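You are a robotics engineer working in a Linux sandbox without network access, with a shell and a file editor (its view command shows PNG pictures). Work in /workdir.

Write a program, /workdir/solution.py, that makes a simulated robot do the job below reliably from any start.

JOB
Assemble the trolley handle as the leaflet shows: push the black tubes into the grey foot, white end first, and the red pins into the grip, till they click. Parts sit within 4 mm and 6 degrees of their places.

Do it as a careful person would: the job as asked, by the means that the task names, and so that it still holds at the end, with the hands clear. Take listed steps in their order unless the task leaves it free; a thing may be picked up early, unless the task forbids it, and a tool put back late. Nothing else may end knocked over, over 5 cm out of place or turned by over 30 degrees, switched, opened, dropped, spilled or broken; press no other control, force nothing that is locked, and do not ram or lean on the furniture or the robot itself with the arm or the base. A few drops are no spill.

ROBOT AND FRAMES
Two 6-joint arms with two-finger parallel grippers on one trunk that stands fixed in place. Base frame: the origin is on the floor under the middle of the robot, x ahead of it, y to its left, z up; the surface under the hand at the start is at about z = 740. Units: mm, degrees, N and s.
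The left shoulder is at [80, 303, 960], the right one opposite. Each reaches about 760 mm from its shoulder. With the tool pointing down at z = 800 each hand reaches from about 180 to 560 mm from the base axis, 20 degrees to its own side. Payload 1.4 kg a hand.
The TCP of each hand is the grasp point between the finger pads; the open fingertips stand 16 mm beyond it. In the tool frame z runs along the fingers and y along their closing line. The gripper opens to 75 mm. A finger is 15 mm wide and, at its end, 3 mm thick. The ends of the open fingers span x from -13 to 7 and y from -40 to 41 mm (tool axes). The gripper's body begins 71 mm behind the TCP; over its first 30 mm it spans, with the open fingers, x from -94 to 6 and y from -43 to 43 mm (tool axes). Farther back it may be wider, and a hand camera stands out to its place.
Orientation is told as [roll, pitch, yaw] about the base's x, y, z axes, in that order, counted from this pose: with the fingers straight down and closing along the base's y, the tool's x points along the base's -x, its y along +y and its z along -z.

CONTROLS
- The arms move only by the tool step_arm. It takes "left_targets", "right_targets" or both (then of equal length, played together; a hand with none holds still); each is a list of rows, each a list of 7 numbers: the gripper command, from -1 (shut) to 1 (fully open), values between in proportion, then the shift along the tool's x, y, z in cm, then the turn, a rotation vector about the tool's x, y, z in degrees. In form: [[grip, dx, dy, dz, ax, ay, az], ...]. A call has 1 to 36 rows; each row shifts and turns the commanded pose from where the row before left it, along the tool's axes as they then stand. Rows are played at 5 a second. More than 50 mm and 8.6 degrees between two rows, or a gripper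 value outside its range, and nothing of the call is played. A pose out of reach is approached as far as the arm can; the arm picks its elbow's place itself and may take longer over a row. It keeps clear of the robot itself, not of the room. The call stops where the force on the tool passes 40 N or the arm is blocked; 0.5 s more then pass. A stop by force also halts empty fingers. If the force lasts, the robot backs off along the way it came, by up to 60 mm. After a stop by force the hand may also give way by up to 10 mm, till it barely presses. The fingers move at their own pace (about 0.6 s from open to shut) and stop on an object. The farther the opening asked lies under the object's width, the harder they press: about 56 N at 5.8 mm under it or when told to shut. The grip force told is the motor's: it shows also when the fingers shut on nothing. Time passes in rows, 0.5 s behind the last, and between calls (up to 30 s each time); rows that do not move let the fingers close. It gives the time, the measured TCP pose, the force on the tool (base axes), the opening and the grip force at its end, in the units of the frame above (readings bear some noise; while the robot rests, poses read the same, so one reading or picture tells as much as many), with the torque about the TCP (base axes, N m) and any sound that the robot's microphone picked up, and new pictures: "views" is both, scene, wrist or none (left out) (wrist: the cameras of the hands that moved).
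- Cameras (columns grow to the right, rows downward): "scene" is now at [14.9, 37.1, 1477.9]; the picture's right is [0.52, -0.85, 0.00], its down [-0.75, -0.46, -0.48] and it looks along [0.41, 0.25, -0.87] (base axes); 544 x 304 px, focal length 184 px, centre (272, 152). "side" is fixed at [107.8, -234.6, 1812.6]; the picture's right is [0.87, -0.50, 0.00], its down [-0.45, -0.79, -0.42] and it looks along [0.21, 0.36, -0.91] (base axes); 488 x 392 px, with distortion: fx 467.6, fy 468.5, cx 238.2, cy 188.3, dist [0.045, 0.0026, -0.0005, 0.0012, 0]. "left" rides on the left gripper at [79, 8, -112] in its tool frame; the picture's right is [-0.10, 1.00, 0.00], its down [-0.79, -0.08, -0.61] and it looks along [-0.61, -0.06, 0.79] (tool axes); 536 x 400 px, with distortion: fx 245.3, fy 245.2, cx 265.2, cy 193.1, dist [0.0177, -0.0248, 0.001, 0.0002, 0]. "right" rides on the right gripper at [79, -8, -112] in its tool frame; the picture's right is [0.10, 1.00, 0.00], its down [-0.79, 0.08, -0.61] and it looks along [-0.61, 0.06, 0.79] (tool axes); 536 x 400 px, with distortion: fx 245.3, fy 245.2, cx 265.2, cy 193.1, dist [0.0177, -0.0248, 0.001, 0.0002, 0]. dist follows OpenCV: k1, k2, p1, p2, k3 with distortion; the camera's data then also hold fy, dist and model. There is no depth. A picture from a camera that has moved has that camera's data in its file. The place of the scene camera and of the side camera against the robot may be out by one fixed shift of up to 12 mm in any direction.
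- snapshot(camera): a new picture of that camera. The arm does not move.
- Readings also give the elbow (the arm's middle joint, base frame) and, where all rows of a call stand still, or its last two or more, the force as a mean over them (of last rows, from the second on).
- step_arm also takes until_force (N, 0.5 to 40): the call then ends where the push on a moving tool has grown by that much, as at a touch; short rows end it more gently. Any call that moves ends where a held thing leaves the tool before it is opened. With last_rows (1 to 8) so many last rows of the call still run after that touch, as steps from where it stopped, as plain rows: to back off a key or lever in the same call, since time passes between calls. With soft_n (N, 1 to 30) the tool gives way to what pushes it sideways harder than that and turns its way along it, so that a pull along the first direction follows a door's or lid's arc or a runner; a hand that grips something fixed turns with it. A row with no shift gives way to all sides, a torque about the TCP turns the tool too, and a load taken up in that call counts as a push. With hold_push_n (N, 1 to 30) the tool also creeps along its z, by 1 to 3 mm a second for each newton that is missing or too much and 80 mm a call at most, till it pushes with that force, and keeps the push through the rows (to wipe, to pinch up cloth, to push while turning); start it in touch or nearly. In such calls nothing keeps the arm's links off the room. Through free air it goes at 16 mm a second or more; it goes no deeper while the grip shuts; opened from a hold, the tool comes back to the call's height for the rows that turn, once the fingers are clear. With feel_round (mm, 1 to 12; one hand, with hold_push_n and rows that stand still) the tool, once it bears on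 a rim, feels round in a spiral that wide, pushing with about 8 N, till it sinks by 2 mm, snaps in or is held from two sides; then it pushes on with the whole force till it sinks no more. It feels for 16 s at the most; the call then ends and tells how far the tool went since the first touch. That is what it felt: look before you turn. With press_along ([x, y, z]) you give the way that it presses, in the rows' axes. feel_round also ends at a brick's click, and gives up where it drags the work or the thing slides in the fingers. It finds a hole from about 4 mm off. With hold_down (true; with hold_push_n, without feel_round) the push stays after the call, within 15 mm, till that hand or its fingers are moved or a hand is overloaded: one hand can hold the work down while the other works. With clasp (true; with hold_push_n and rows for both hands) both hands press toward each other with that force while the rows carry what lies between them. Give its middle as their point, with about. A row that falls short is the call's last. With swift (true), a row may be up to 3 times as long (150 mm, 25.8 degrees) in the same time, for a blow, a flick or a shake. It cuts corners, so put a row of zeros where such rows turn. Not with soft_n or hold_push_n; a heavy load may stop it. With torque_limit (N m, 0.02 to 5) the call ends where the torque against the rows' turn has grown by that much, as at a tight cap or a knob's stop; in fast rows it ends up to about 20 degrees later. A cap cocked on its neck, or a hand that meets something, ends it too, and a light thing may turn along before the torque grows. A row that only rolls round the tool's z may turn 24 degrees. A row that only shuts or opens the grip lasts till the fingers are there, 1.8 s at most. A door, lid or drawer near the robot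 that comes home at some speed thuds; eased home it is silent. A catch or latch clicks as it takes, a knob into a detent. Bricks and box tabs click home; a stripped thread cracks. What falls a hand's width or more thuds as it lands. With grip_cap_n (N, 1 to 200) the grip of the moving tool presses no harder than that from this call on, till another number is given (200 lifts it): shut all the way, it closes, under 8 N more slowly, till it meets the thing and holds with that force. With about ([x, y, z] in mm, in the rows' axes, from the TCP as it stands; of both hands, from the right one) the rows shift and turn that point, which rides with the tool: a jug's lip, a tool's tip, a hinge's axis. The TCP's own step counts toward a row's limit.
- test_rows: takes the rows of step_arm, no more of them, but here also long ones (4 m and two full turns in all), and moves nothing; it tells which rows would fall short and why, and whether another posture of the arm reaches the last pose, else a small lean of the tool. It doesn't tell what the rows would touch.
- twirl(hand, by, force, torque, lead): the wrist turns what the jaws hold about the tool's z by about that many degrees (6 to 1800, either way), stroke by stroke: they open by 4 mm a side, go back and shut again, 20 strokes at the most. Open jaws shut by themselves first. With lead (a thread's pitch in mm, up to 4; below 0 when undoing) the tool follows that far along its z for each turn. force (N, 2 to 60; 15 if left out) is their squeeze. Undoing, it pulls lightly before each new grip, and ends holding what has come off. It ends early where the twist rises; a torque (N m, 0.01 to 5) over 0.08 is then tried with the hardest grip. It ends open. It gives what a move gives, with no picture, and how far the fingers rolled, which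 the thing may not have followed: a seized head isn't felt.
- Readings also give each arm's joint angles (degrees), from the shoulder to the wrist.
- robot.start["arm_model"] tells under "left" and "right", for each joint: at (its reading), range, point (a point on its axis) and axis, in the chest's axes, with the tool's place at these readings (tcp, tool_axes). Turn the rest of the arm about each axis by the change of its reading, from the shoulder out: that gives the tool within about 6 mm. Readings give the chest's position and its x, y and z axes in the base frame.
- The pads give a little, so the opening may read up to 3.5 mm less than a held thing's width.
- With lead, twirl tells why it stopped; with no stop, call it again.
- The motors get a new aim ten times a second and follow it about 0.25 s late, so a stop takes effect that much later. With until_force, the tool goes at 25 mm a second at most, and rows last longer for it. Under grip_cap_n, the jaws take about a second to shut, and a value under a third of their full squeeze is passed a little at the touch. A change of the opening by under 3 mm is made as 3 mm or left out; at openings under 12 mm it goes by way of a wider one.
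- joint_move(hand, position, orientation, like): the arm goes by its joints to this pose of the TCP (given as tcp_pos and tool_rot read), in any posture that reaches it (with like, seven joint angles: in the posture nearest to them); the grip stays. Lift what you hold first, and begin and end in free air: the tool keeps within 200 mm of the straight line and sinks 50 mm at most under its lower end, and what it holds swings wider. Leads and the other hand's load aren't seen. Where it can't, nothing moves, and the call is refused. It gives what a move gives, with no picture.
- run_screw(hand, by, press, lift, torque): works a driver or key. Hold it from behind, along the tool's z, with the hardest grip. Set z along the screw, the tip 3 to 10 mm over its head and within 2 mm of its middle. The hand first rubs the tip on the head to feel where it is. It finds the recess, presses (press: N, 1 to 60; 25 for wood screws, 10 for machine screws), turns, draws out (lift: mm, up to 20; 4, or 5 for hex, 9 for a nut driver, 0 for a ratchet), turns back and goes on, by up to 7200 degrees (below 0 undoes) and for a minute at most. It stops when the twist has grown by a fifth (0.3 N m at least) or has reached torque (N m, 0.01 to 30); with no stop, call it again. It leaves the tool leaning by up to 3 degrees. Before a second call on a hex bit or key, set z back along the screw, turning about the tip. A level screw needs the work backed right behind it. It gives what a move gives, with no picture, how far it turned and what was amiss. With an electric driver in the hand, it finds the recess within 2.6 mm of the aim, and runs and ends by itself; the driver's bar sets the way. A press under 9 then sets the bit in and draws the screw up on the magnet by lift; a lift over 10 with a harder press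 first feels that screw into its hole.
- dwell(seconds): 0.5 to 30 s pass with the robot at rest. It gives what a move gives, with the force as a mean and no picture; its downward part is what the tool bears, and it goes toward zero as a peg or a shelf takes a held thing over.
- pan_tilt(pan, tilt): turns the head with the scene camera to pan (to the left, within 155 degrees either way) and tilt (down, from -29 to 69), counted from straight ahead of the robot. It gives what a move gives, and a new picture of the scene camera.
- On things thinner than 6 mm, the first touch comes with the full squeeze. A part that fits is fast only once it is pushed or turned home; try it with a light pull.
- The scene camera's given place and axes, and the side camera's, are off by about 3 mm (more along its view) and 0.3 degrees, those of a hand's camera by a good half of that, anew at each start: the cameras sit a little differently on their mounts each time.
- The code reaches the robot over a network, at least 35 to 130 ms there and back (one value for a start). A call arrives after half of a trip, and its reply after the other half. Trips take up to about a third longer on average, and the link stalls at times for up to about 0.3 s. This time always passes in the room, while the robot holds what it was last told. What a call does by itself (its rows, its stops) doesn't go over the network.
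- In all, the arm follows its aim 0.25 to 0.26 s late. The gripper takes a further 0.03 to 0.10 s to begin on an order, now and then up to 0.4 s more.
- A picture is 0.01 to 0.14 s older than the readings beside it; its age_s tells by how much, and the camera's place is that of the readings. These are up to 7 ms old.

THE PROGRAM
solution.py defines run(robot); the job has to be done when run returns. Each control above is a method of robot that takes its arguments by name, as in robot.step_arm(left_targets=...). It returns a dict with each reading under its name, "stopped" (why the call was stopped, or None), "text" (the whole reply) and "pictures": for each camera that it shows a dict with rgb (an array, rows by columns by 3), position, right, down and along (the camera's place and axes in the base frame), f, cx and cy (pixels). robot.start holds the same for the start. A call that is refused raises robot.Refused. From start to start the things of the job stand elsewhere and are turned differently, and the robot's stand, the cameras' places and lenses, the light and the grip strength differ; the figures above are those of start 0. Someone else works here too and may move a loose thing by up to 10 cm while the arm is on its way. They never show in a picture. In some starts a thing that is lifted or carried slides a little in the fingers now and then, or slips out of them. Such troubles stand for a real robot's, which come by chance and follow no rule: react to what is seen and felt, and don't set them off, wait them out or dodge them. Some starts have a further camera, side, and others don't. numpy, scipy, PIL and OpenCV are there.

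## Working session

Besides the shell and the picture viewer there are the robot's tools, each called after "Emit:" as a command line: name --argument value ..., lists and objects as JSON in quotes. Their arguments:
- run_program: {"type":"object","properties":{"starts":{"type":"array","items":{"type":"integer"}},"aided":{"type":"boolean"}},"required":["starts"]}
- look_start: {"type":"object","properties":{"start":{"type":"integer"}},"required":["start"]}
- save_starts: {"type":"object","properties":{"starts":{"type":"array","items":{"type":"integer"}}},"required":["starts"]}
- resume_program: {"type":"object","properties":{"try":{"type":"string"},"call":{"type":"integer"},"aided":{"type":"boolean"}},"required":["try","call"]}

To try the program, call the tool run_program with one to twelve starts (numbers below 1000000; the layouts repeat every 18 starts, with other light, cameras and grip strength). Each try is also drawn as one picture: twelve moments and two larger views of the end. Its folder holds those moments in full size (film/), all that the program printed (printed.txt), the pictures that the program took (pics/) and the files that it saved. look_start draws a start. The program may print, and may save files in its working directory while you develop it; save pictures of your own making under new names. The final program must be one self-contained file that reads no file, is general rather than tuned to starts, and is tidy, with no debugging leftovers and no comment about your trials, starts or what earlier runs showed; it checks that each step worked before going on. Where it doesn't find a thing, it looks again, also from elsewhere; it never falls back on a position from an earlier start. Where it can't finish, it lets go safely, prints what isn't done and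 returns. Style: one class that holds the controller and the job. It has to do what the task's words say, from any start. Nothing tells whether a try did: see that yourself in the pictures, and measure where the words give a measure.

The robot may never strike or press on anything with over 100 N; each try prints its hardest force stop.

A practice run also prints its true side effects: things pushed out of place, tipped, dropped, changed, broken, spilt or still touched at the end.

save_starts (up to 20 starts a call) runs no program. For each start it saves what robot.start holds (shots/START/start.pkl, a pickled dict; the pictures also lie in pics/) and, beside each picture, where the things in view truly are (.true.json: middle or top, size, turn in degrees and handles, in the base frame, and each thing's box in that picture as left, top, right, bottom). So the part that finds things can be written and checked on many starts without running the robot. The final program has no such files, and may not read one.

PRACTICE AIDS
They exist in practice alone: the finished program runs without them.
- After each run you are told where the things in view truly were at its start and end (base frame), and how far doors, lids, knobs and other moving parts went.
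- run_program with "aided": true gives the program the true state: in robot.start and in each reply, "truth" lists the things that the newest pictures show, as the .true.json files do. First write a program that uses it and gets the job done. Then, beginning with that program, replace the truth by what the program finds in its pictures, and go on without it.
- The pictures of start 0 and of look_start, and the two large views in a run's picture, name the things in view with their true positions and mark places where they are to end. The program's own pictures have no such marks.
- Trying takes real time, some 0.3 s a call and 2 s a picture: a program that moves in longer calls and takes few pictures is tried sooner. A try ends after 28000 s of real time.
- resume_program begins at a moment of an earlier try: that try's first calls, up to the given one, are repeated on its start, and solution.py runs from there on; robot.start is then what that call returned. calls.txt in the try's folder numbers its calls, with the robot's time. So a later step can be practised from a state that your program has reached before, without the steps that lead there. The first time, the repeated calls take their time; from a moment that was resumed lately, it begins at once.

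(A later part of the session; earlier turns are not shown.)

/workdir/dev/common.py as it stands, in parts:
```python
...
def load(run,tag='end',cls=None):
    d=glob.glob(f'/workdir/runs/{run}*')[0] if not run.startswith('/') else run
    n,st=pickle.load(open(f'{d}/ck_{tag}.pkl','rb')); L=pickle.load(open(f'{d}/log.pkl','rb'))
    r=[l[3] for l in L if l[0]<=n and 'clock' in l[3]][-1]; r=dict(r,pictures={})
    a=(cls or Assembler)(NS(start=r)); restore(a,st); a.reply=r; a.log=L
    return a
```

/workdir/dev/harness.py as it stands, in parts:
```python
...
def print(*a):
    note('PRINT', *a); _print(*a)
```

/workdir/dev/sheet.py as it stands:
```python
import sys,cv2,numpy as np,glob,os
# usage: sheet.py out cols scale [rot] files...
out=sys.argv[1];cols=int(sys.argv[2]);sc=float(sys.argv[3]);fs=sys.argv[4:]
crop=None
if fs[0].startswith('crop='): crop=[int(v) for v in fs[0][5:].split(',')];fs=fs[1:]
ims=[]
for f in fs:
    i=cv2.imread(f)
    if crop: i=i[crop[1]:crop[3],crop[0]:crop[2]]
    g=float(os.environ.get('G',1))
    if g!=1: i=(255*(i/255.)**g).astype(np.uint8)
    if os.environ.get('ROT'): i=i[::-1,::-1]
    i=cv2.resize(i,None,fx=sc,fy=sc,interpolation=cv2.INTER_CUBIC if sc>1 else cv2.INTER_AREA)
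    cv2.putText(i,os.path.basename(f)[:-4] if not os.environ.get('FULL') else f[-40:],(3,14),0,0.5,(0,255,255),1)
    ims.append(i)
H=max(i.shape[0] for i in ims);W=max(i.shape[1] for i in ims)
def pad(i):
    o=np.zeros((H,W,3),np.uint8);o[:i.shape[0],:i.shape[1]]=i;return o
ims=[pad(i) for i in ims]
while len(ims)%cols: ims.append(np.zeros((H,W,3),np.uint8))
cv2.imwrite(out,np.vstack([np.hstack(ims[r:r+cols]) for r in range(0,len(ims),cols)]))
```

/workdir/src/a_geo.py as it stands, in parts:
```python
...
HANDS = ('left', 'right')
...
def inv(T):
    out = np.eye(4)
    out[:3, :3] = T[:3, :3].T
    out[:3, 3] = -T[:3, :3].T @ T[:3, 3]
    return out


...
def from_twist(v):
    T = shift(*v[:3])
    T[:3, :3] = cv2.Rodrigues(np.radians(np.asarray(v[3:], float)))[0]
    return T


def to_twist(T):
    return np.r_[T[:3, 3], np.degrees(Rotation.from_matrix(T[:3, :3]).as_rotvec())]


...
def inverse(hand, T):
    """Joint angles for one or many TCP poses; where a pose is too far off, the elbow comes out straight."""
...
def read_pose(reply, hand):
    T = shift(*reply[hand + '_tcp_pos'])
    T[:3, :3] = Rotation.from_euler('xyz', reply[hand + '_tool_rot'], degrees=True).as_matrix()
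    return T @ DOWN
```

```bash
cd /workdir; for s in 0 1 2 4; do grep -v '^ *\(~\|\^\|File\|self\.\|raise\|.left\|.right\|return\|body\)' runs/020_start$s/notes.txt | tail -34 | cut -c1-230; echo; done
```

```text
[59 105s] relocate grip
[59 105s] shift_part right grip
[61 109s] grasp right grip
[70 124s] lift right grip
[72 127s] lay_down right grip
[77 140s] release right
[81 146s] fetch outer 1 -65.0
[82 146s] grasp right outer 1
[95 166s] lift right outer 1
[101 175s] grasp left foot
 [121] off [  0.2 -35.5   0.2] rot [ 0.1 -0.3 -0.1] FR [-0.3, -0.5, 0.9] FL [-2.9, 1.7, 13.2] w 35.4 25.5
     true [ -65.5 -140.8    0. ] yaw 5.0 5.0 z [744.0, 763.0] [740.0, 766.0] est [ -65.  -140.5   -0.1] sd [0.39, 0.29, 0.36, 0.16, 0.24, 0.15]
CK aimed call 121 t 200.5
 [122] off [ -1.7 -18.    0.3] rot [-0.   0.2 -0. ] FR [-0.8, -0.5, -0.5] FL [1.2, -1.2, 10.7] w 35.4 25.5
 [123] off [ -0.3 -18.3   0.3] rot [ 0.  -0.  -0.2] FR [-1.1, -1.8, 0.3] FL [0.9, 0.3, 9.0] w 35.4 25.5
     true [ -65.  -123.8    0. ] yaw 5.0 5.0 z [744.0, 763.0] [740.0, 766.0] est [ -65.7 -123.3    0.2] sd [0.34, 0.4, 0.33, 0.17, 0.23, 0.14]
1 [124] off [-0.5 -8.9  0.6] rot [ 0.4 -0.5 -0.1] FR [-0.8, -1.9, -0.1] FL [-0.9, 1.0, 9.3] w 35.4 25.5
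2 [125] off [-0.1 -1.6  0.8] rot [-0.1 -0.1  0.2] FR [-2.8, -4.9, 0.3] FL [0.1, 1.0, 9.1] w 35.4 25.5
4 [126] off [ 0.4 -1.9  0.6] rot [-0.2 -0.1  0.1] FR [1.0, -5.4, 0.6] FL [1.6, 3.5, 9.6] w 35.4 25.5
     true [ -64.7 -108.8    2. ] yaw 5.0 5.0 z [744.0, 766.0] [740.0, 766.0] est [ -64.6 -107.2    0.9] sd [0.32, 0.48, 0.33, 0.17, 0.23, 0.15]
7 [128] off [ 1.1 -3.9 -0.4] rot [-0.8 -0.1 -0.1] FR [-0.4, -10.1, -0.5] FL [-1.9, 8.1, 8.7] w 35.4 25.5
10 [129] off [ 1.4 -4.5 -0.4] rot [-0.7 -0.  -0.1] FR [-0.2, -13.4, 1.2] FL [-1.9, 12.0, 9.6] w 35.4 25.5
14 [130] off [ 2.5 -6.2 -1.1] rot [-1.1 -0.2 -0.4] FR [-3.1, -18.6, 0.6] FL [-4.4, 16.2, 8.8] w 35.4 25.5
     true [ -64.6 -107.8    0. ] yaw 5.0 5.0 z [744.0, 762.0] [740.0, 766.0] est [ -65.2 -107.4   -0.8] sd [0.32, 0.66, 0.34, 0.18, 0.23, 0.15]
Traceback (most recent call last):
<run_path>.Trouble: out of reach

PRINT orces)],
<run_path>.Trouble: out of reach

cpu 23
CK end call 132 t 218.1

[135 185s] release right
[137 188s] search
[140 194s] fetch outer 2 -65.0
[140 194s] relocate outer 2
[148 194s] shift_part left outer 2
[150 200s] grasp left outer 2
[166 218s] lift left outer 2
[168 221s] lay_down left outer 2
[177 234s] release left
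[183 244s] grasp right outer 2
[191 258s] lift right outer 2
[197 266s] grasp left foot
 [214] off [ -0.  -36.7  -0.5] rot [-0.1 -0.  -0. ] FR [-1.0, -0.6, -0.1] FL [-1.0, 1.2, 11.7] w 35.3 25.4
     true [ -63.1 -143.1    1. ] yaw -10.0 -10.0 z [744.0, 764.0] [740.0, 766.0] est [ -65.1 -141.7   -0.2] sd [0.5, 0.55, 0.46, 0.2, 0.33, 0.2]
CK aimed call 214 t 286.9
 [215] off [ -1.4 -19.8  -2.4] rot [-0.4  0.   0.2] FR [-1.6, -2.8, -0.1] FL [-2.8, 0.4, 12.2] w 35.3 25.4
 [216] off [ -0.7 -19.9  -2.4] rot [-0.4 -0.   0.1] FR [-0.9, -1.6, -0.1] FL [-1.8, 0.2, 11.5] w 35.3 25.4
     true [ -64.1 -126.     0. ] yaw -9.0 -10.0 z [744.0, 762.0] [740.0, 766.0] est [ -65.5 -124.9   -1.5] sd [0.44, 0.52, 0.47, 0.22, 0.32, 0.19]
1 [217] off [ -1.1 -13.3  -3. ] rot [-0.4 -0.   0.1] FR [-3.2, -5.4, -0.3] FL [-1.1, 1.3, 11.6] w 35.3 25.4
2 [218] off [-1.3 -3.7 -0.1] rot [ 0.2 -0.3 -0. ] FR [-1.6, -4.1, -0.8] FL [-0.9, 1.3, 11.7] w 35.3 25.4
4 [219] off [-2.2 -2.9 -0.8] rot [-0.8  0.3 -0. ] FR [-3.2, -7.4, -0.1] FL [2.5, 4.1, 12.2] w 35.3 25.4
     true [ -64.3 -107.8    1. ] yaw -10.0 -10.0 z [744.0, 765.0] [740.0, 766.0] est [ -66.1 -107.4    0.9] sd [0.41, 0.54, 0.48, 0.24, 0.31, 0.19]
7 [221] off [-0.3 -3.3 -0.2] rot [-0.7  0.1 -0.1] FR [-3.3, -10.4, 0.4] FL [0.8, 6.8, 12.2] w 35.3 25.4
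10 [222] off [ 0.2 -3.6 -0.5] rot [-0.8 -0.  -0.1] FR [-2.5, -13.9, -0.7] FL [-0.6, 9.5, 11.8] w 35.3 25.4
Traceback (most recent call last):
<run_path>.Trouble: stopped in row 5 (right hand): the arm was blocked; the commanded pose is now the measured one

PRINT ^^^^^^^^^^^^^^^^^^^^
<run_path>.Trouble: stopped in row 5 (right hand): the arm was blocked; the commanded pose is now the measured one

cpu 28
CK end call 223 t 302.3

[99 162s] recover
[99 162s] release left
[101 166s] search
[101 166s] fetch outer 2 -65.0
[101 166s] relocate outer 2
[101 166s] shift_part left outer 2
[101 166s] grasp left outer 2
[116 182s] lift left outer 2
[118 185s] lay_down left outer 2
[124 195s] release left
[130 205s] grasp right outer 2
[141 222s] lift right outer 2
[147 229s] grasp left foot
 [178] off [ -0.4 -36.7  -1.2] rot [-0.1  0.1 -0.1] FR [0.7, 0.6, -1.1] FL [1.0, 0.6, 12.1] w 35.3 25.3
     true [ -63.6 -141.4    0. ] yaw -5.0 -6.0 z [743.0, 762.0] [740.0, 766.0] est [ -65.5 -141.7   -1. ] sd [0.46, 0.39, 0.44, 0.17, 0.25, 0.15]
CK aimed call 178 t 266.9
 [179] off [ -1.9 -19.3  -0.8] rot [-0.   0.1  0.2] FR [-1.5, -2.2, -0.3] FL [0.8, 1.0, 11.6] w 35.3 25.3
 [180] off [  0.3 -19.5  -0.5] rot [-0.   0.2 -0.1] FR [-1.3, -2.5, -0.3] FL [0.9, 0.1, 11.5] w 35.3 25.3
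     true [ -63.2 -125.3    0. ] yaw -5.0 -6.0 z [744.0, 762.0] [740.0, 766.0] est [ -64.8 -124.5   -0.5] sd [0.34, 0.39, 0.35, 0.17, 0.24, 0.14]
1 [181] off [ 0.4 -9.9  0.5] rot [ 0.2 -0.1  0.1] FR [-1.3, -2.0, -0.1] FL [0.0, 0.7, 10.4] w 35.3 25.3
2 [182] off [ 0.3 -2.   1. ] rot [ 0.2 -0.3 -0.2] FR [-1.5, -3.9, 0.0] FL [-0.7, 0.4, 10.1] w 35.3 25.3
4 [183] off [ 0.4 -2.6  0.5] rot [-0.1 -0.1 -0.2] FR [-2.3, -7.6, 0.7] FL [-1.4, 2.8, 12.5] w 35.3 25.3
     true [ -65.  -108.4    1. ] yaw -5.0 -6.0 z [744.0, 764.0] [740.0, 766.0] est [ -65.3 -107.9    0.4] sd [0.32, 0.48, 0.34, 0.18, 0.23, 0.15]
7 [185] off [ 0.6 -4.4 -2. ] rot [-0.9  0.2 -0.4] FR [-2.7, -9.7, -0.1] FL [-1.9, 6.9, 10.6] w 35.3 25.3
Traceback (most recent call last):
<run_path>.Trouble: stopped in row 5 (right hand): the arm was blocked; the commanded pose is now the measured one

PRINT ^^^^^^^^^^^^^^^^^^^^
<run_path>.Trouble: stopped in row 5 (right hand): the arm was blocked; the commanded pose is now the measured one

cpu 24
CK end call 186 t 280.4

[186 226s] lay_down right inner 2
[192 236s] release right
[196 242s] fetch outer 2 -65.0
[196 242s] relocate outer 2
[196 242s] shift_part left outer 2
[198 249s] grasp left outer 2
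[206 261s] lift left outer 2
[208 264s] lay_down left outer 2
[213 273s] release left
[219 284s] grasp right outer 2
[227 298s] lift right outer 2
[233 306s] grasp left foot
 [251] off [  0.7 -37.   -0.1] rot [ 0.2 -0.  -0.1] FR [1.5, 1.9, -1.3] FL [-1.6, -0.9, 11.4] w 35.2 25.3
     true [ -66. -141.   -1.] yaw -1.0 0.0 z [743.0, 762.0] [740.0, 766.0] est [ -64.5 -142.    -0.4] sd [0.64, 0.45, 0.41, 0.16, 0.27, 0.23]
CK aimed call 251 t 330.8
 [252] off [ -1.6 -18.9  -0.7] rot [-0.1  0.5  0.1] FR [-1.3, -2.7, -0.4] FL [1.8, -1.0, 11.0] w 35.2 25.3
 [253] off [  0.4 -19.   -0.2] rot [ 0.   0.4 -0.2] FR [-0.5, -0.9, -0.2] FL [1.5, -0.4, 12.2] w 35.2 25.3
     true [ -66. -124.    0.] yaw -1.0 0.0 z [743.0, 762.0] [740.0, 766.0] est [ -64.9 -124.    -0.2] sd [0.63, 0.57, 0.4, 0.17, 0.26, 0.25]
1 [254] off [-0.4 -7.4  0.5] rot [ 0.4 -0.1  0.2] FR [-1.5, -1.4, -1.1] FL [1.0, -1.4, 10.9] w 35.2 25.3
2 [255] off [-0.2 -1.  -0.4] rot [-0.4  0.3  0.1] FR [-2.6, -5.4, -0.5] FL [0.7, 1.3, 11.3] w 35.2 25.3
4 [256] off [ 0.5 -1.6 -1. ] rot [-0.5  0.2  0. ] FR [0.1, -4.9, -0.7] FL [-1.1, 3.5, 11.6] w 35.2 25.3
     true [ -66. -108.    1.] yaw -1.0 0.0 z [744.0, 763.0] [740.0, 766.0] est [ -65.  -106.5    1. ] sd [0.65, 0.66, 0.48, 0.21, 0.27, 0.28]
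7 [258] off [ 0.5 -3.6 -1.3] rot [-1.  -0.  -0.3] FR [-0.8, -9.6, -0.3] FL [-1.7, 6.0, 12.0] w 35.2 25.3
10 [259] off [ 0.9 -5.5 -2.6] rot [-1.5 -0.  -0.3] FR [0.2, -12.3, -0.1] FL [-1.7, 9.5, 12.4] w 35.2 25.3
Traceback (most recent call last):
<run_path>.Trouble: stopped in row 5 (right hand): the arm was blocked; the commanded pose is now the measured one

PRINT ^^^^^^^^^^^^^^^^^^^^
<run_path>.Trouble: stopped in row 5 (right hand): the arm was blocked; the commanded pose is now the measured one

cpu 27
CK end call 260 t 346.9
```

View /workdir/runs/020_start1/film.png

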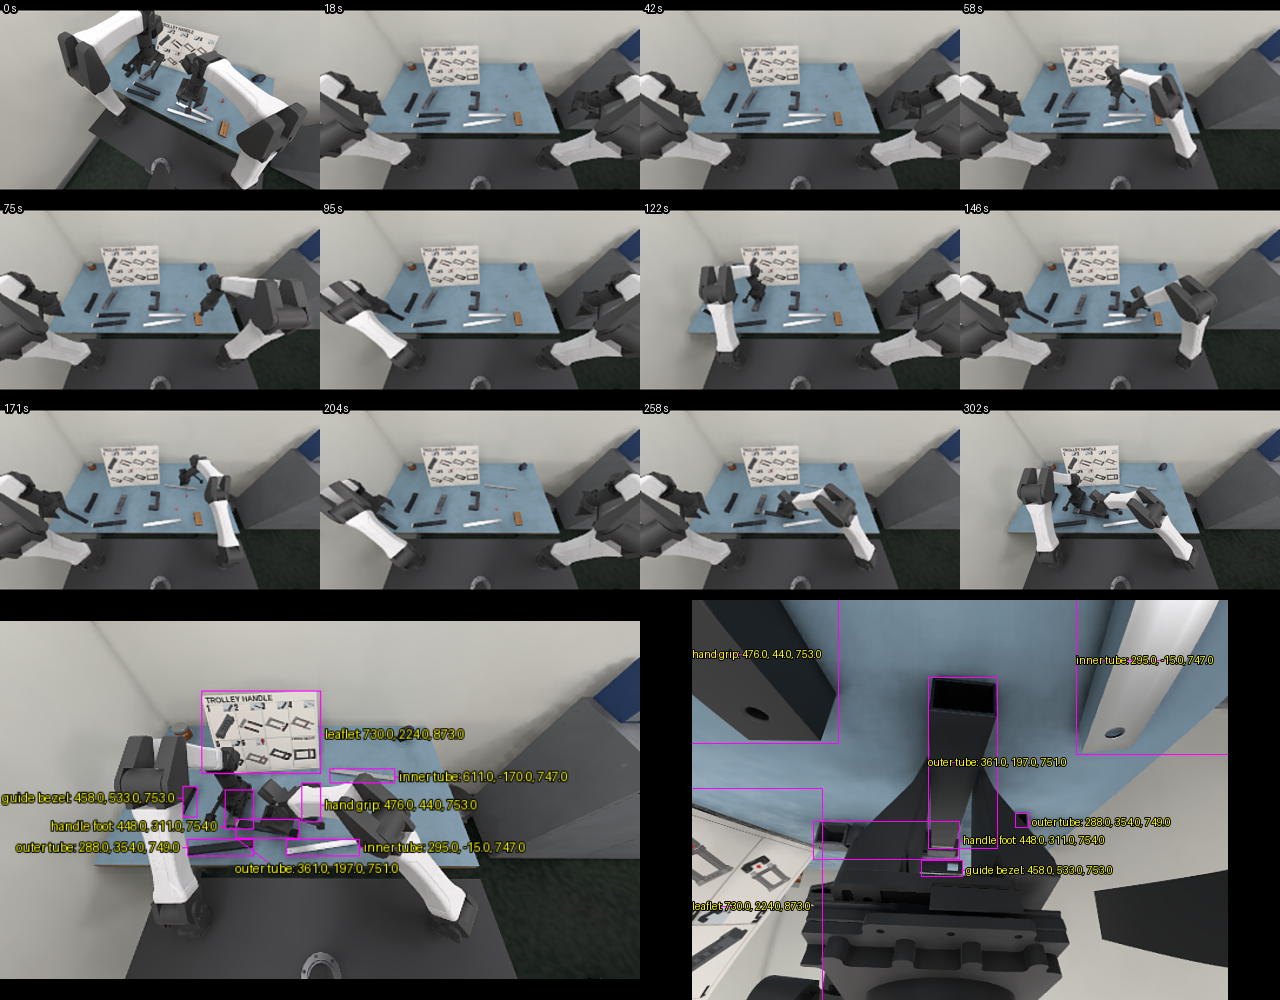

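```bash
cd /workdir && cat > tmp/t1.py <<'EOF'
exec(open('dev/common.py').read())
for s in (0,1,2,4):
    L=pickle.load(open(f'runs/020_start{s}/log.pkl','rb'))
    cmd={h:read_pose(L[0][3],h) for h in HANDS}
    print('start',s)
    for n,name,kw,r in L[1:]:
        if name!='step_arm': continue
        hist={}
        for h in HANDS:
            for row in kw.get(h+'_targets',[]):
                cmd[h]=cmd[h]@from_twist(np.r_[np.array(row[1:4])*10,row[4:]]); hist.setdefault(h,[]).append(cmd[h])
        bad=r['stopped'] or 'out of reach' in r['text']
        if bad or n>=L[-1][0]-3:
            for h in hist:
                M=read_pose(r,h); e=to_twist(inv(M)@cmd[h])
                print(n,h,len(hist[h]),'lead',np.linalg.norm(e[:3]).round(0),np.linalg.norm(e[3:]).round(1),'jl',inverse(h,cmd[h])-inverse(h,M),'q',inverse(h,M),'F',r[h+'_ft_force'],'dt',round(r['clock']-last,1))
        if bad:
            print('   ',[l for l in r['text'].split('\n')][0][:400])
            for h in hist: cmd[h]=read_pose(r,h)
        last=r['clock']
EOF
python3 tmp/t1.py
```

```text
start 0
129 left 5 lead 53.0 11.4 jl [ 2.2  1.6 -0.1 -7.8 -9.3  4.9] q [15.6 44.3 96.4 42.9 90.  26.1] F [-1.9, 12.0, 9.6] dt 1.6
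129 right 5 lead 76.0 15.5 jl [ 2.9 -0.2 -2.6 -9.6 -8.1  0.5] q [ 44.   45.6  92.7  22.5  65.7 -44.3] F [-0.2, -13.4, 1.2] dt 1.6
130 left 5 lead 73.0 16.2 jl [  3.    1.3  -0.5  -9.9 -13.4   6.8] q [15.8 44.3 96.4 43.  89.9 26.2] F [-4.4, 16.2, 8.8] dt 1.6
130 right 5 lead 104.0 21.5 jl [  3.9  -0.5  -3.6 -12.8 -11.3   0.3] q [ 44.   45.5  93.1  21.7  65.5 -44. ] F [-3.1, -18.6, 0.6] dt 1.6
131 left 1 lead 74.0 16.2 jl [  3.    1.3  -0.5  -9.9 -13.4   6.8] q [15.8 44.3 96.4 43.  89.9 26.2] F [-4.1, 16.9, 8.2] dt 0.8
131 right 1 lead 104.0 21.4 jl [  3.9  -0.5  -3.7 -12.8 -11.2   0.4] q [ 44.   45.4  93.2  21.6  65.4 -44. ] F [-0.8, -17.7, 0.4] dt 0.8
132 left 5 lead 92.0 20.0 jl [  3.9   0.9  -1.  -11.2 -16.6   8.6] q [15.8 44.2 96.5 42.9 89.8 26.2] F [-1.7, 16.8, 8.7] dt 1.8
132 right 5 lead 132.0 26.8 jl [  4.9  -1.3  -4.5 -15.4 -13.6   0.1] q [ 44.   45.4  93.2  21.5  65.5 -44.1] F [-0.7, -19.7, -0.2] dt 1.8
    clock: 218.1
start 1
135 right 7 lead 14.0 0.9 jl [-0.  -1.6 -0.8  1.6  0.4  0.2] q [ 55.1  37.5  95.8  46.2  89.6 -40.5] F [-0.6, 0.4, -1.3] dt 1.4
    clock: 184.8
220 left 1 lead 32.0 5.3 jl [ 0.9  2.   2.1 -1.8 -4.7  2. ] q [ 1.2 42.2 99.8 37.  92.6 -9.1] F [2.1, 4.4, 12.8] dt 0.7
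220 right 1 lead 39.0 7.8 jl [ 0.7  0.1 -1.7 -5.8 -2.1  0. ] q [ 54.8  52.4  79.4  19.   76.9 -18.9] F [-1.7, -6.8, 0.4] dt 0.7
221 left 5 lead 44.0 8.6 jl [ 1.5  2.1  2.3 -1.1 -7.7  3.4] q [ 1.2 42.2 99.7 37.1 92.4 -9. ] F [0.8, 6.8, 12.2] dt 2.2
221 right 5 lead 64.0 13.0 jl [ 1.2 -0.3 -2.3 -9.7 -3.3 -0.1] q [ 54.7  52.3  79.7  18.5  76.7 -19. ] F [-3.3, -10.4, 0.4] dt 2.2
222 left 5 lead 56.0 11.9 jl [  2.1   2.1   2.5  -0.4 -10.8   4.8] q [ 1.3 42.3 99.7 37.2 92.2 -8.9] F [-0.6, 9.5, 11.8] dt 1.5
222 right 5 lead 90.0 18.0 jl [  1.7  -0.8  -3.  -13.3  -4.5   0. ] q [ 54.7  52.3  79.8  18.1  76.7 -19. ] F [-2.5, -13.9, -0.7] dt 1.5
223 left 5 lead 87.0 20.0 jl [  3.2   2.6   2.8   0.8 -18.3   8.4] q [  1.1  41.9  99.5  37.1  95.3 -10.6] F [-0.6, 2.0, -1.5] dt 2.1
223 right 5 lead 140.0 28.5 jl [  2.4  -1.4  -4.  -21.7  -7.4   0.3] q [ 54.6  52.4  80.   21.   77.8 -19. ] F [-0.9, -3.7, 6.2] dt 2.1
    clock: 302.3
start 2
87 left 6 lead 15.0 1.7 jl [-0.8  1.8  0.1 -0.5 -0.5  0. ] q [-35.4  57.1  64.1  61.6  89.6  52.7] F [0.2, -0.2, -0.4] dt 1.8
    clock: 147.5
99 left 6 lead 28.0 2.8 jl [-1.8  2.7  0.8 -1.3 -0.2 -0.1] q [-35.5  58.9  64.6  59.3  89.8  52.7] F [0.6, -0.4, -0.1] dt 1.7
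    clock: 162.2
183 left 5 lead 31.0 4.3 jl [ 0.8  3.   1.4 -3.3 -4.   1.9] q [ 9.8 49.3 87.1 47.3 88.   8. ] F [-1.4, 2.8, 12.5] dt 1.6
183 right 5 lead 37.0 7.6 jl [ 1.3 -0.4 -1.1 -5.3 -2.6 -0.2] q [ 46.4  43.1  97.5  11.   69.7 -32.6] F [-2.3, -7.6, 0.7] dt 1.6
184 left 1 lead 31.0 4.3 jl [ 0.8  3.   1.4 -3.3 -4.   1.9] q [ 9.8 49.3 87.1 47.3 88.   8. ] F [-0.7, 3.8, 11.6] dt 0.8
184 right 1 lead 37.0 7.6 jl [ 1.3 -0.4 -1.  -5.3 -2.6 -0.2] q [ 46.3  43.1  97.5  11.   69.7 -32.6] F [-2.2, -6.2, 0.9] dt 0.8
185 left 5 lead 39.0 7.3 jl [ 1.6  2.5  1.4 -3.6 -7.2  3.3] q [ 9.9 49.2 87.2 47.2 87.9  8.1] F [-1.9, 6.9, 10.6] dt 2.1
185 right 5 lead 64.0 13.1 jl [ 1.8 -0.8 -1.6 -9.2 -4.6 -0.2] q [ 46.4  43.1  97.6  10.7  69.7 -32.5] F [-2.7, -9.7, -0.1] dt 2.1
186 left 5 lead 57.0 12.4 jl [  2.5   2.3   1.4  -4.2 -12.1   5.8] q [ 9.8 49.1 87.2 47.4 89.5  7. ] F [-0.1, 0.2, -2.2] dt 2.1
186 right 5 lead 97.0 19.9 jl [  2.6  -1.3  -2.6 -14.1  -7.1   0.3] q [ 46.2  43.2  97.9  11.7  70.4 -32.7] F [0.0, -0.6, -0.7] dt 2.1
    clock: 280.4
start 4
257 left 1 lead 23.0 4.2 jl [ 0.3  2.7  0.7 -3.3 -3.8  2.1] q [  5.1  38.5 107.4  35.5  90.    5.5] F [-1.0, 3.2, 11.3] dt 0.8
257 right 1 lead 41.0 8.1 jl [ 1.  -0.8 -1.  -5.7 -2.5  0.2] q [ 53.3  47.4  89.5  16.2  73.9 -34.9] F [0.2, -5.6, -0.4] dt 0.8
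258 left 5 lead 34.0 7.6 jl [ 1.1  2.6  0.6 -3.8 -7.4  2.9] q [  5.   38.6 107.4  35.5  89.6   5.4] F [-1.7, 6.0, 12.0] dt 2.3
258 right 5 lead 63.0 13.0 jl [ 1.4 -0.8 -1.6 -9.2 -4.9 -0. ] q [ 53.2  47.5  89.5  15.8  73.7 -35. ] F [-0.8, -9.6, -0.3] dt 2.3
259 left 5 lead 46.0 11.0 jl [  1.7   2.7   0.5  -4.1 -10.8   4. ] q [  5.1  38.5 107.4  35.5  89.4   5.5] F [-1.7, 9.5, 12.4] dt 1.7
259 right 5 lead 86.0 17.8 jl [  2.   -0.7  -2.4 -12.8  -6.7   0.2] q [ 53.2  47.6  89.5  15.6  73.7 -35. ] F [0.2, -12.3, -0.1] dt 1.7
260 left 5 lead 77.0 19.5 jl [  2.8   2.8   0.5  -5.1 -19.    7.5] q [  4.9  38.3 107.4  36.   93.    3.8] F [0.6, 2.9, -0.3] dt 2.1
260 right 5 lead 133.0 27.3 jl [  3.1  -1.1  -3.7 -19.9 -10.2   0.6] q [ 53.   47.5  89.9  17.5  74.7 -35.4] F [-0.9, -3.2, 4.2] dt 2.1
    clock: 346.9
```

```bash
cd /workdir && cat > tmp/t2.py <<'EOF'
exec(open('dev/common.py').read())
for s,ns in ((0,[132]),(1,[223]),(2,[86,87,99,186])):
    L=pickle.load(open(f'runs/020_start{s}/log.pkl','rb'))
    for n,name,kw,r in L:
        if n in ns:
            print(s,n,{k:np.round(v,2).tolist() if k.endswith('targets') else v for k,v in kw.items()}); print('\n'.join(l[:500] for l in r['text'].split('\n') if not l.startswith(('chest','head','truth'))));print()
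EOF
python3 tmp/t2.py; grep -n -B12 -A3 'PRINT Trouble' runs/020_start2/notes.txt | head -40
```

```text
0 132 {'right_targets': [[-1.0, -0.3, -0.39, -0.83, 0.98, 0.47, -0.95], [-1.0, -0.64, -0.0, 0.27, -0.2, -1.21, -0.65], [-1.0, -0.64, 0.0, 0.27, -0.22, -1.21, -0.66], [-1.0, -0.64, 0.0, 0.27, -0.23, -1.2, -0.67], [-1.0, -0.63, 0.0, 0.28, -0.24, -1.2, -0.68]], 'left_targets': [[-1.0, -0.04, 0.25, -0.17, -0.84, -0.18, -0.04], [-1.0, 0.03, -0.58, -0.04, 1.18, 0.08, -0.09], [-1.0, 0.04, -0.57, -0.04, 1.17, 0.1, -0.08], [-1.0, 0.05, -0.57, -0.03, 1.17, 0.12, -0.07], [-1.0, 0.06, -0.57, -0.03, 1.17, 0.14, -0.06]], 'views': 'none'}
clock: 218.1
left_tcp_pos: [392.7, 185.1, 760.4]
left_tool_rot: [1.4, 3.3, 10.5]
left_ft_force: [-1.7, 16.8, 8.7]
left_torque: [-0.17, -0.11, -0.5]
left_gripper_width: 35.4
left_grasp_force: 55.8
left_joint angles: [15.8, 44.3, 0.0, 96.4, 42.9, 89.8, 26.2]
left_elbow: [257.0, 243.9, 1148.8]
left hand out of reach, approached as far as the arm can: row 3 (row 3: the arm would meet the other arm; short by 4.0 mm and 1.0 degrees)
right_tcp_pos: [366.5, 53.8, 766.6]
right_tool_rot: [2.9, -31.1, 91.7]
right_ft_force: [-0.7, -19.7, -0.2]
right_torque: [-0.11, -0.05, -0.16]
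right_gripper_width: 25.5
right_grasp_force: 56.3
right_joint angles: [44.0, 45.4, 0.0, 93.2, 21.5, 65.4, -44.1]
right_elbow: [209.0, -155.1, 1145.0]
left joints allow a turn about the tool's z of: [0.0, -60.0]
right joints allow a turn about the tool's z of: [0.0, -70.0]

1 223 {'right_targets': [[-1.0, -0.49, -0.32, -0.8, 0.51, -1.02, -0.19], [-1.0, -0.76, 0.08, 0.4, -0.15, -1.44, -0.52], [-1.0, -0.44, 0.18, 0.42, -0.28, -1.09, -0.4], [-1.0, -0.95, 0.05, 0.13, -0.07, -1.6, -0.6], [-1.0, -0.95, 0.01, 0.13, -0.04, -1.62, -0.62]], 'left_targets': [[-1.0, -0.02, 0.1, -0.01, 0.01, -0.08, -0.15], [-1.0, 0.14, -0.51, 0.03, 1.09, 0.33, -0.29], [-1.0, 0.15, -0.51, 0.03, 1.09, 0.34, -0.29], [-1.0, 0.15, -0.5, 0.04, 1.08, 0.36, -0.3], [-1.0, 0.16, -0.5, 0.04, 1.08, 0.37, -0.31]], 'views': 'none'}
clock: 302.3
left_tcp_pos: [419.0, 316.6, 762.2]
left_tool_rot: [5.5, -0.4, -11.7]
left_ft_force: [-0.6, 2.0, -1.5]
left_torque: [0.07, -0.05, -0.08]
left_gripper_width: 35.3
left_grasp_force: 59.5
left_joint angles: [1.1, 42.0, 0.0, 99.5, 37.1, 95.3, -10.6]
left_elbow: [255.9, 296.1, 1156.1]
right_tcp_pos: [344.3, 136.7, 767.1]
right_tool_rot: [2.1, -29.0, 76.0]
right_ft_force: [-0.9, -3.7, 6.2]
right_torque: [-0.27, 0.05, -0.12]
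right_gripper_width: 25.6
right_grasp_force: 59.8
right_joint angles: [54.6, 52.4, 0.0, 80.1, 20.9, 77.8, -19.0]
right_elbow: [192.8, -113.2, 1121.1]
left joints allow a turn about the tool's z of: [110.0, -130.0]
right joints allow a turn about the tool's z of: [140.0, -100.0]
stops so far: 1
stopped in row 5 (right hand): the arm was blocked; the commanded pose is now the measured one

2 86 {'left_targets': [[1.0, 0.0, 0.0, 0.0, 0.0, 0.0, 0.0]], 'views': 'wrist'}
clock: 145.7
left_tcp_pos: [440.1, 526.9, 818.5]
left_tool_rot: [2.7, 2.7, 88.5]
left_ft_force: [-1.8, -1.5, 0.4]
left_mean force: [-2.01, -1.92, 0.1]
left_torque: [0.01, 0.0, -0.03]
left_gripper_width: 75.0
left_grasp_force: 0.0
left_joint angles: [-35.6, 55.3, 0.0, 60.8, 67.7, 89.4, 52.8]
left_elbow: [253.1, 438.0, 1110.1]
right_tcp_pos: [260.2, -527.2, 954.1]
right_tool_rot: [-0.7, -13.3, -31.1]
right_ft_force: [0.6, 0.0, -0.9]
right_mean force: [0.7, -0.05, -0.15]
right_torque: [0.0, 0.0, -0.01]
right_gripper_width: 0.0
right_grasp_force: 44.3
right_joint angles: [-48.0, 4.2, 0.0, 105.3, 57.6, 86.9, -16.5]
right_elbow: [86.0, -329.0, 1223.1]
left joints allow a turn about the tool's z of: [180.0, -60.0]

2 87 {'left_targets': [[0.28, 0.28, 0.09, 0.58, -0.36, 0.11, 0.16], [0.28, -0.13, -0.02, 0.94, 0.06, -0.02, -0.02], [0.28, -0.16, -0.02, 1.16, 0.07, -0.03, -0.02], [0.28, -0.13, -0.01, 0.94, 0.06, -0.02, -0.02], [0.28, -0.05, -0.01, 0.36, 0.02, -0.01, -0.01], [0.28, 0.0, 0.0, -0.0, -0.0, 0.0, -0.0]], 'views': 'none'}
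clock: 147.5
left_tcp_pos: [442.7, 527.9, 789.2]
left_tool_rot: [2.0, 2.0, 88.2]
left_ft_force: [0.2, -0.2, -0.4]
left_torque: [0.02, -0.03, 0.04]
left_gripper_width: 48.0
left_grasp_force: 0.1
left_joint angles: [-35.4, 57.2, 0.0, 64.0, 61.7, 89.6, 52.7]
left_elbow: [257.0, 440.2, 1103.0]
right_tcp_pos: [260.3, -527.1, 954.0]
right_tool_rot: [-0.8, -13.2, -31.1]
right_ft_force: [-0.5, 0.4, 0.2]
right_torque: [0.0, 0.01, 0.02]
right_gripper_width: 0.0
right_grasp_force: 43.7
right_joint angles: [-47.9, 4.2, 0.0, 105.3, 57.6, 86.9, -16.4]
right_elbow: [86.0, -329.0, 1223.1]
left joints allow a turn about the tool's z of: [180.0, -60.0]
the left forearm leant on something, up to 11 N
stops so far: 1
stopped in row 6 (left hand): the arm was blocked; the commanded pose is now the measured one

2 99 {'left_targets': [[0.28, 0.28, -0.26, 0.21, 0.17, -0.24, 0.55], [0.28, -0.08, 0.15, 0.64, -0.16, 0.16, -0.19], [0.28, -0.12, 0.04, 0.7, -0.02, 0.05, -0.13], [0.28, -0.09, 0.03, 0.57, -0.02, 0.04, -0.11], [0.28, -0.04, 0.01, 0.22, -0.01, 0.01, -0.04], [0.28, -0.0, 0.0, -0.0, -0.0, -0.0, -0.0]], 'views': 'none'}
clock: 162.2
left_tcp_pos: [443.3, 529.1, 772.4]
left_tool_rot: [2.1, 1.9, 88.2]
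left_ft_force: [0.6, -0.4, -0.1]
left_torque: [0.05, 0.03, 0.0]
left_gripper_width: 48.0
left_grasp_force: 0.1
left_joint angles: [-35.4, 58.9, 0.0, 64.6, 59.3, 89.7, 52.7]
left_elbow: [260.9, 443.1, 1095.9]
right_tcp_pos: [260.3, -527.2, 954.0]
right_tool_rot: [-0.8, -13.3, -31.1]
right_ft_force: [0.1, 0.6, 1.0]
right_torque: [0.01, -0.02, -0.01]
right_gripper_width: 0.0
right_grasp_force: 43.6
right_joint angles: [-47.9, 4.2, 0.0, 105.3, 57.6, 86.9, -16.4]
right_elbow: [86.0, -329.0, 1223.1]
left joints allow a turn about the tool's z of: [180.0, -60.0]
the left forearm leant on something, up to 19 N
stops so far: 2
stopped in row 5 (left hand): the arm was blocked; the commanded pose is now the measured one

2 186 {'right_targets': [[-1.0, -0.1, -0.36, -0.87, 0.66, -0.65, -0.46], [-1.0, -0.64, -0.02, 0.4, -0.1, -1.05, -0.47], [-1.0, -0.39, 0.14, 0.42, -0.27, -0.79, -0.32], [-1.0, -0.63, 0.03, 0.24, -0.08, -1.04, -0.44], [-1.0, -0.71, -0.08, 0.15, 0.05, -1.14, -0.54]], 'left_targets': [[-1.0, -0.08, 0.0, -0.18, 0.05, -0.24, -0.05], [-1.0, 0.04, -0.41, 0.0, 0.8, 0.09, -0.12], [-1.0, 0.04, -0.41, 0.01, 0.8, 0.1, -0.12], [-1.0, 0.05, -0.41, 0.01, 0.8, 0.1, -0.12], [-1.0, 0.05, -0.41, 0.01, 0.8, 0.11, -0.12]], 'views': 'none'}
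clock: 280.4
left_tcp_pos: [426.7, 229.6, 760.5]
left_tool_rot: [-0.1, 3.7, -2.8]
left_ft_force: [-0.1, 0.2, -2.2]
left_torque: [-0.02, 0.01, 0.03]
left_gripper_width: 35.3
left_grasp_force: 57.8
left_joint angles: [9.8, 49.1, 0.0, 87.1, 47.4, 89.4, 7.0]
left_elbow: [276.1, 263.0, 1132.8]
right_tcp_pos: [366.1, 67.2, 769.7]
right_tool_rot: [0.3, -33.0, 83.6]
right_ft_force: [0.0, -0.6, -0.7]
right_torque: [-0.12, 0.0, 0.02]
right_gripper_width: 25.5
right_grasp_force: 57.2
right_joint angles: [46.2, 43.2, 0.0, 98.1, 11.5, 70.4, -32.7]
right_elbow: [199.0, -155.0, 1151.9]
left joints allow a turn about the tool's z of: [130.0, -110.0]
right joints allow a turn about the tool's z of: [150.0, -80.0]
stops so far: 3
stopped in row 5 (right hand): the arm was blocked; the commanded pose is now the measured one

11-[60 104s] release left
12-[64 110s] relocate foot
13-[64 110s] shift_part left foot
14-[64 110s] grasp left foot
15-[72 124s] lift left foot
16-[74 126s] lay_down left foot
17-[79 134s] release left
18-CK foot call 83 t 139.3
19-[83 139s] fetch outer 2 -65.0
20-[83 139s] relocate outer 2
21-[83 139s] shift_part left outer 2
22-[83 139s] grasp left outer 2
23:PRINT Trouble: stopped in row 6 (left hand): the arm was blocked; the commanded pose is now the measured one
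24-[87 148s] recover
25-[87 148s] release left
26-[89 151s] search
27-[89 151s] fetch outer 2 -65.0
28-[89 151s] relocate outer 2
29-[89 151s] shift_part left outer 2
30-[89 151s] grasp left outer 2
31:PRINT Trouble: stopped in row 5 (left hand): the arm was blocked; the commanded pose is now the measured one
32-[99 162s] recover
33-[99 162s] release left
34-[101 166s] search
```

View /workdir/runs/020_start2/film.png

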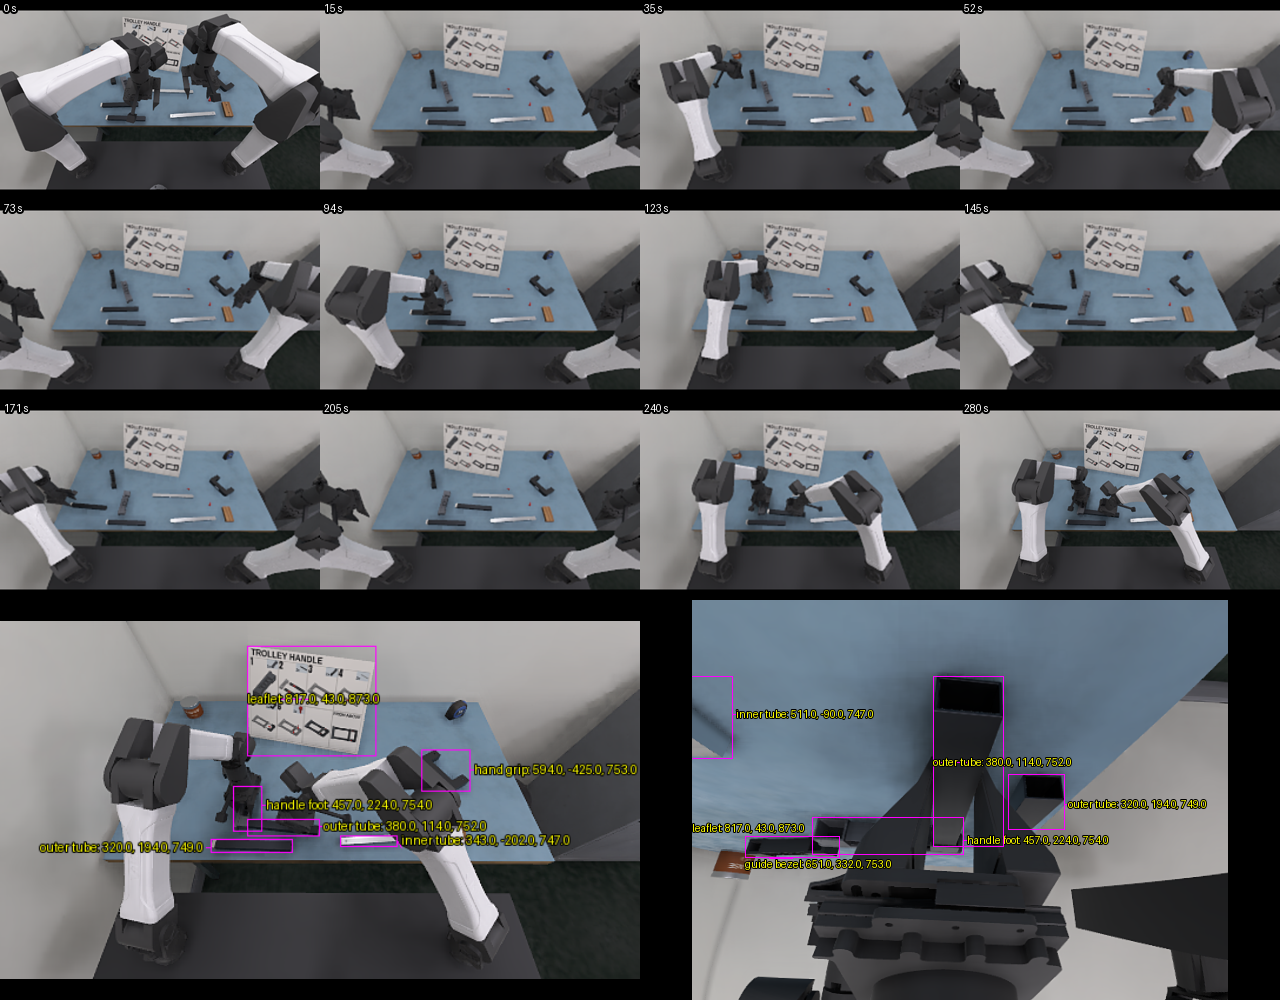

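```bash
cd /workdir && ls runs/020_start2/film runs/020_start2/pics | head -90 | tr '\n' ' '; python3 dev/sheet.py tmp/a.png 2 1.4 runs/020_start2/pics/086_left.png runs/020_start2/film/07*.png shots/2/pics/*scene.png shots/2/pics/*left.png 2>&1 | tail -1
```

```text
runs/020_start2/film: 00_0s.png 01_15s.png 02_35s.png 03_52s.png 04_73s.png 05_94s.png 06_123s.png 07_145s.png 08_171s.png 09_205s.png 10_240s.png 11_280s.png  runs/020_start2/pics: 000_left.json 000_left.png 000_right.json 000_right.png 000_scene.json 000_scene.png 000_side.json 000_side.png 006_scene.json 006_scene.png 011_left.json 011_left.png 015_left.json 015_left.png 019_left.json 019_left.png 022_left.json 022_left.png 030_right.json 030_right.png 034_right.json 034_right.png 038_right.json 038_right.png 042_right.json 042_right.png 046_right.json 046_right.png 049_right.json 049_right.png 056_left.json 056_left.png 059_left.json 059_left.png 062_left.json 062_left.png 067_left.json 067_left.png 070_left.json 070_left.png 080_left.json 080_left.png 084_left.json 084_left.png 087_left.json 087_left.png 092_left.json 092_left.png 096_left.json 096_left.png 103_left.json 103_left.png 107_left.json 107_left.png 114_left.json 114_left.png 120_left.json 120_left.png 127_left.json 127_left.png 134_left.json 134_left.png 143_left.json 143_left.png 146_left.json 146_left.png 154_left.json 154_left.png 160_right.json 160_right.png 166_right.json 166_right.png 171_right.json 171_right.png 174_right.json 
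```

```bash
cd /workdir && python3 dev/sheet.py tmp/a.png 2 1.3 runs/020_start2/pics/087_left.png runs/020_start2/film/07*.png runs/020_start2/pics/000_scene.png runs/020_start2/pics/000_side.png runs/020_start2/pics/006_scene.png runs/020_start2/pics/092_left.png; sed -n 80,92p runs/020_start2/calls.txt | cut -c1-150
```

```text
80 135.0 s step_arm
81 136.2 s step_arm
82 138.6 s step_arm
83 139.3 s step_arm
84 140.1 s test_rows
85 144.9 s step_arm
86 145.7 s step_arm
87 147.5 s step_arm
88 148.7 s step_arm
89 151.1 s step_arm
90 151.5 s test_rows
91 152.9 s step_arm
92 153.7 s step_arm
```

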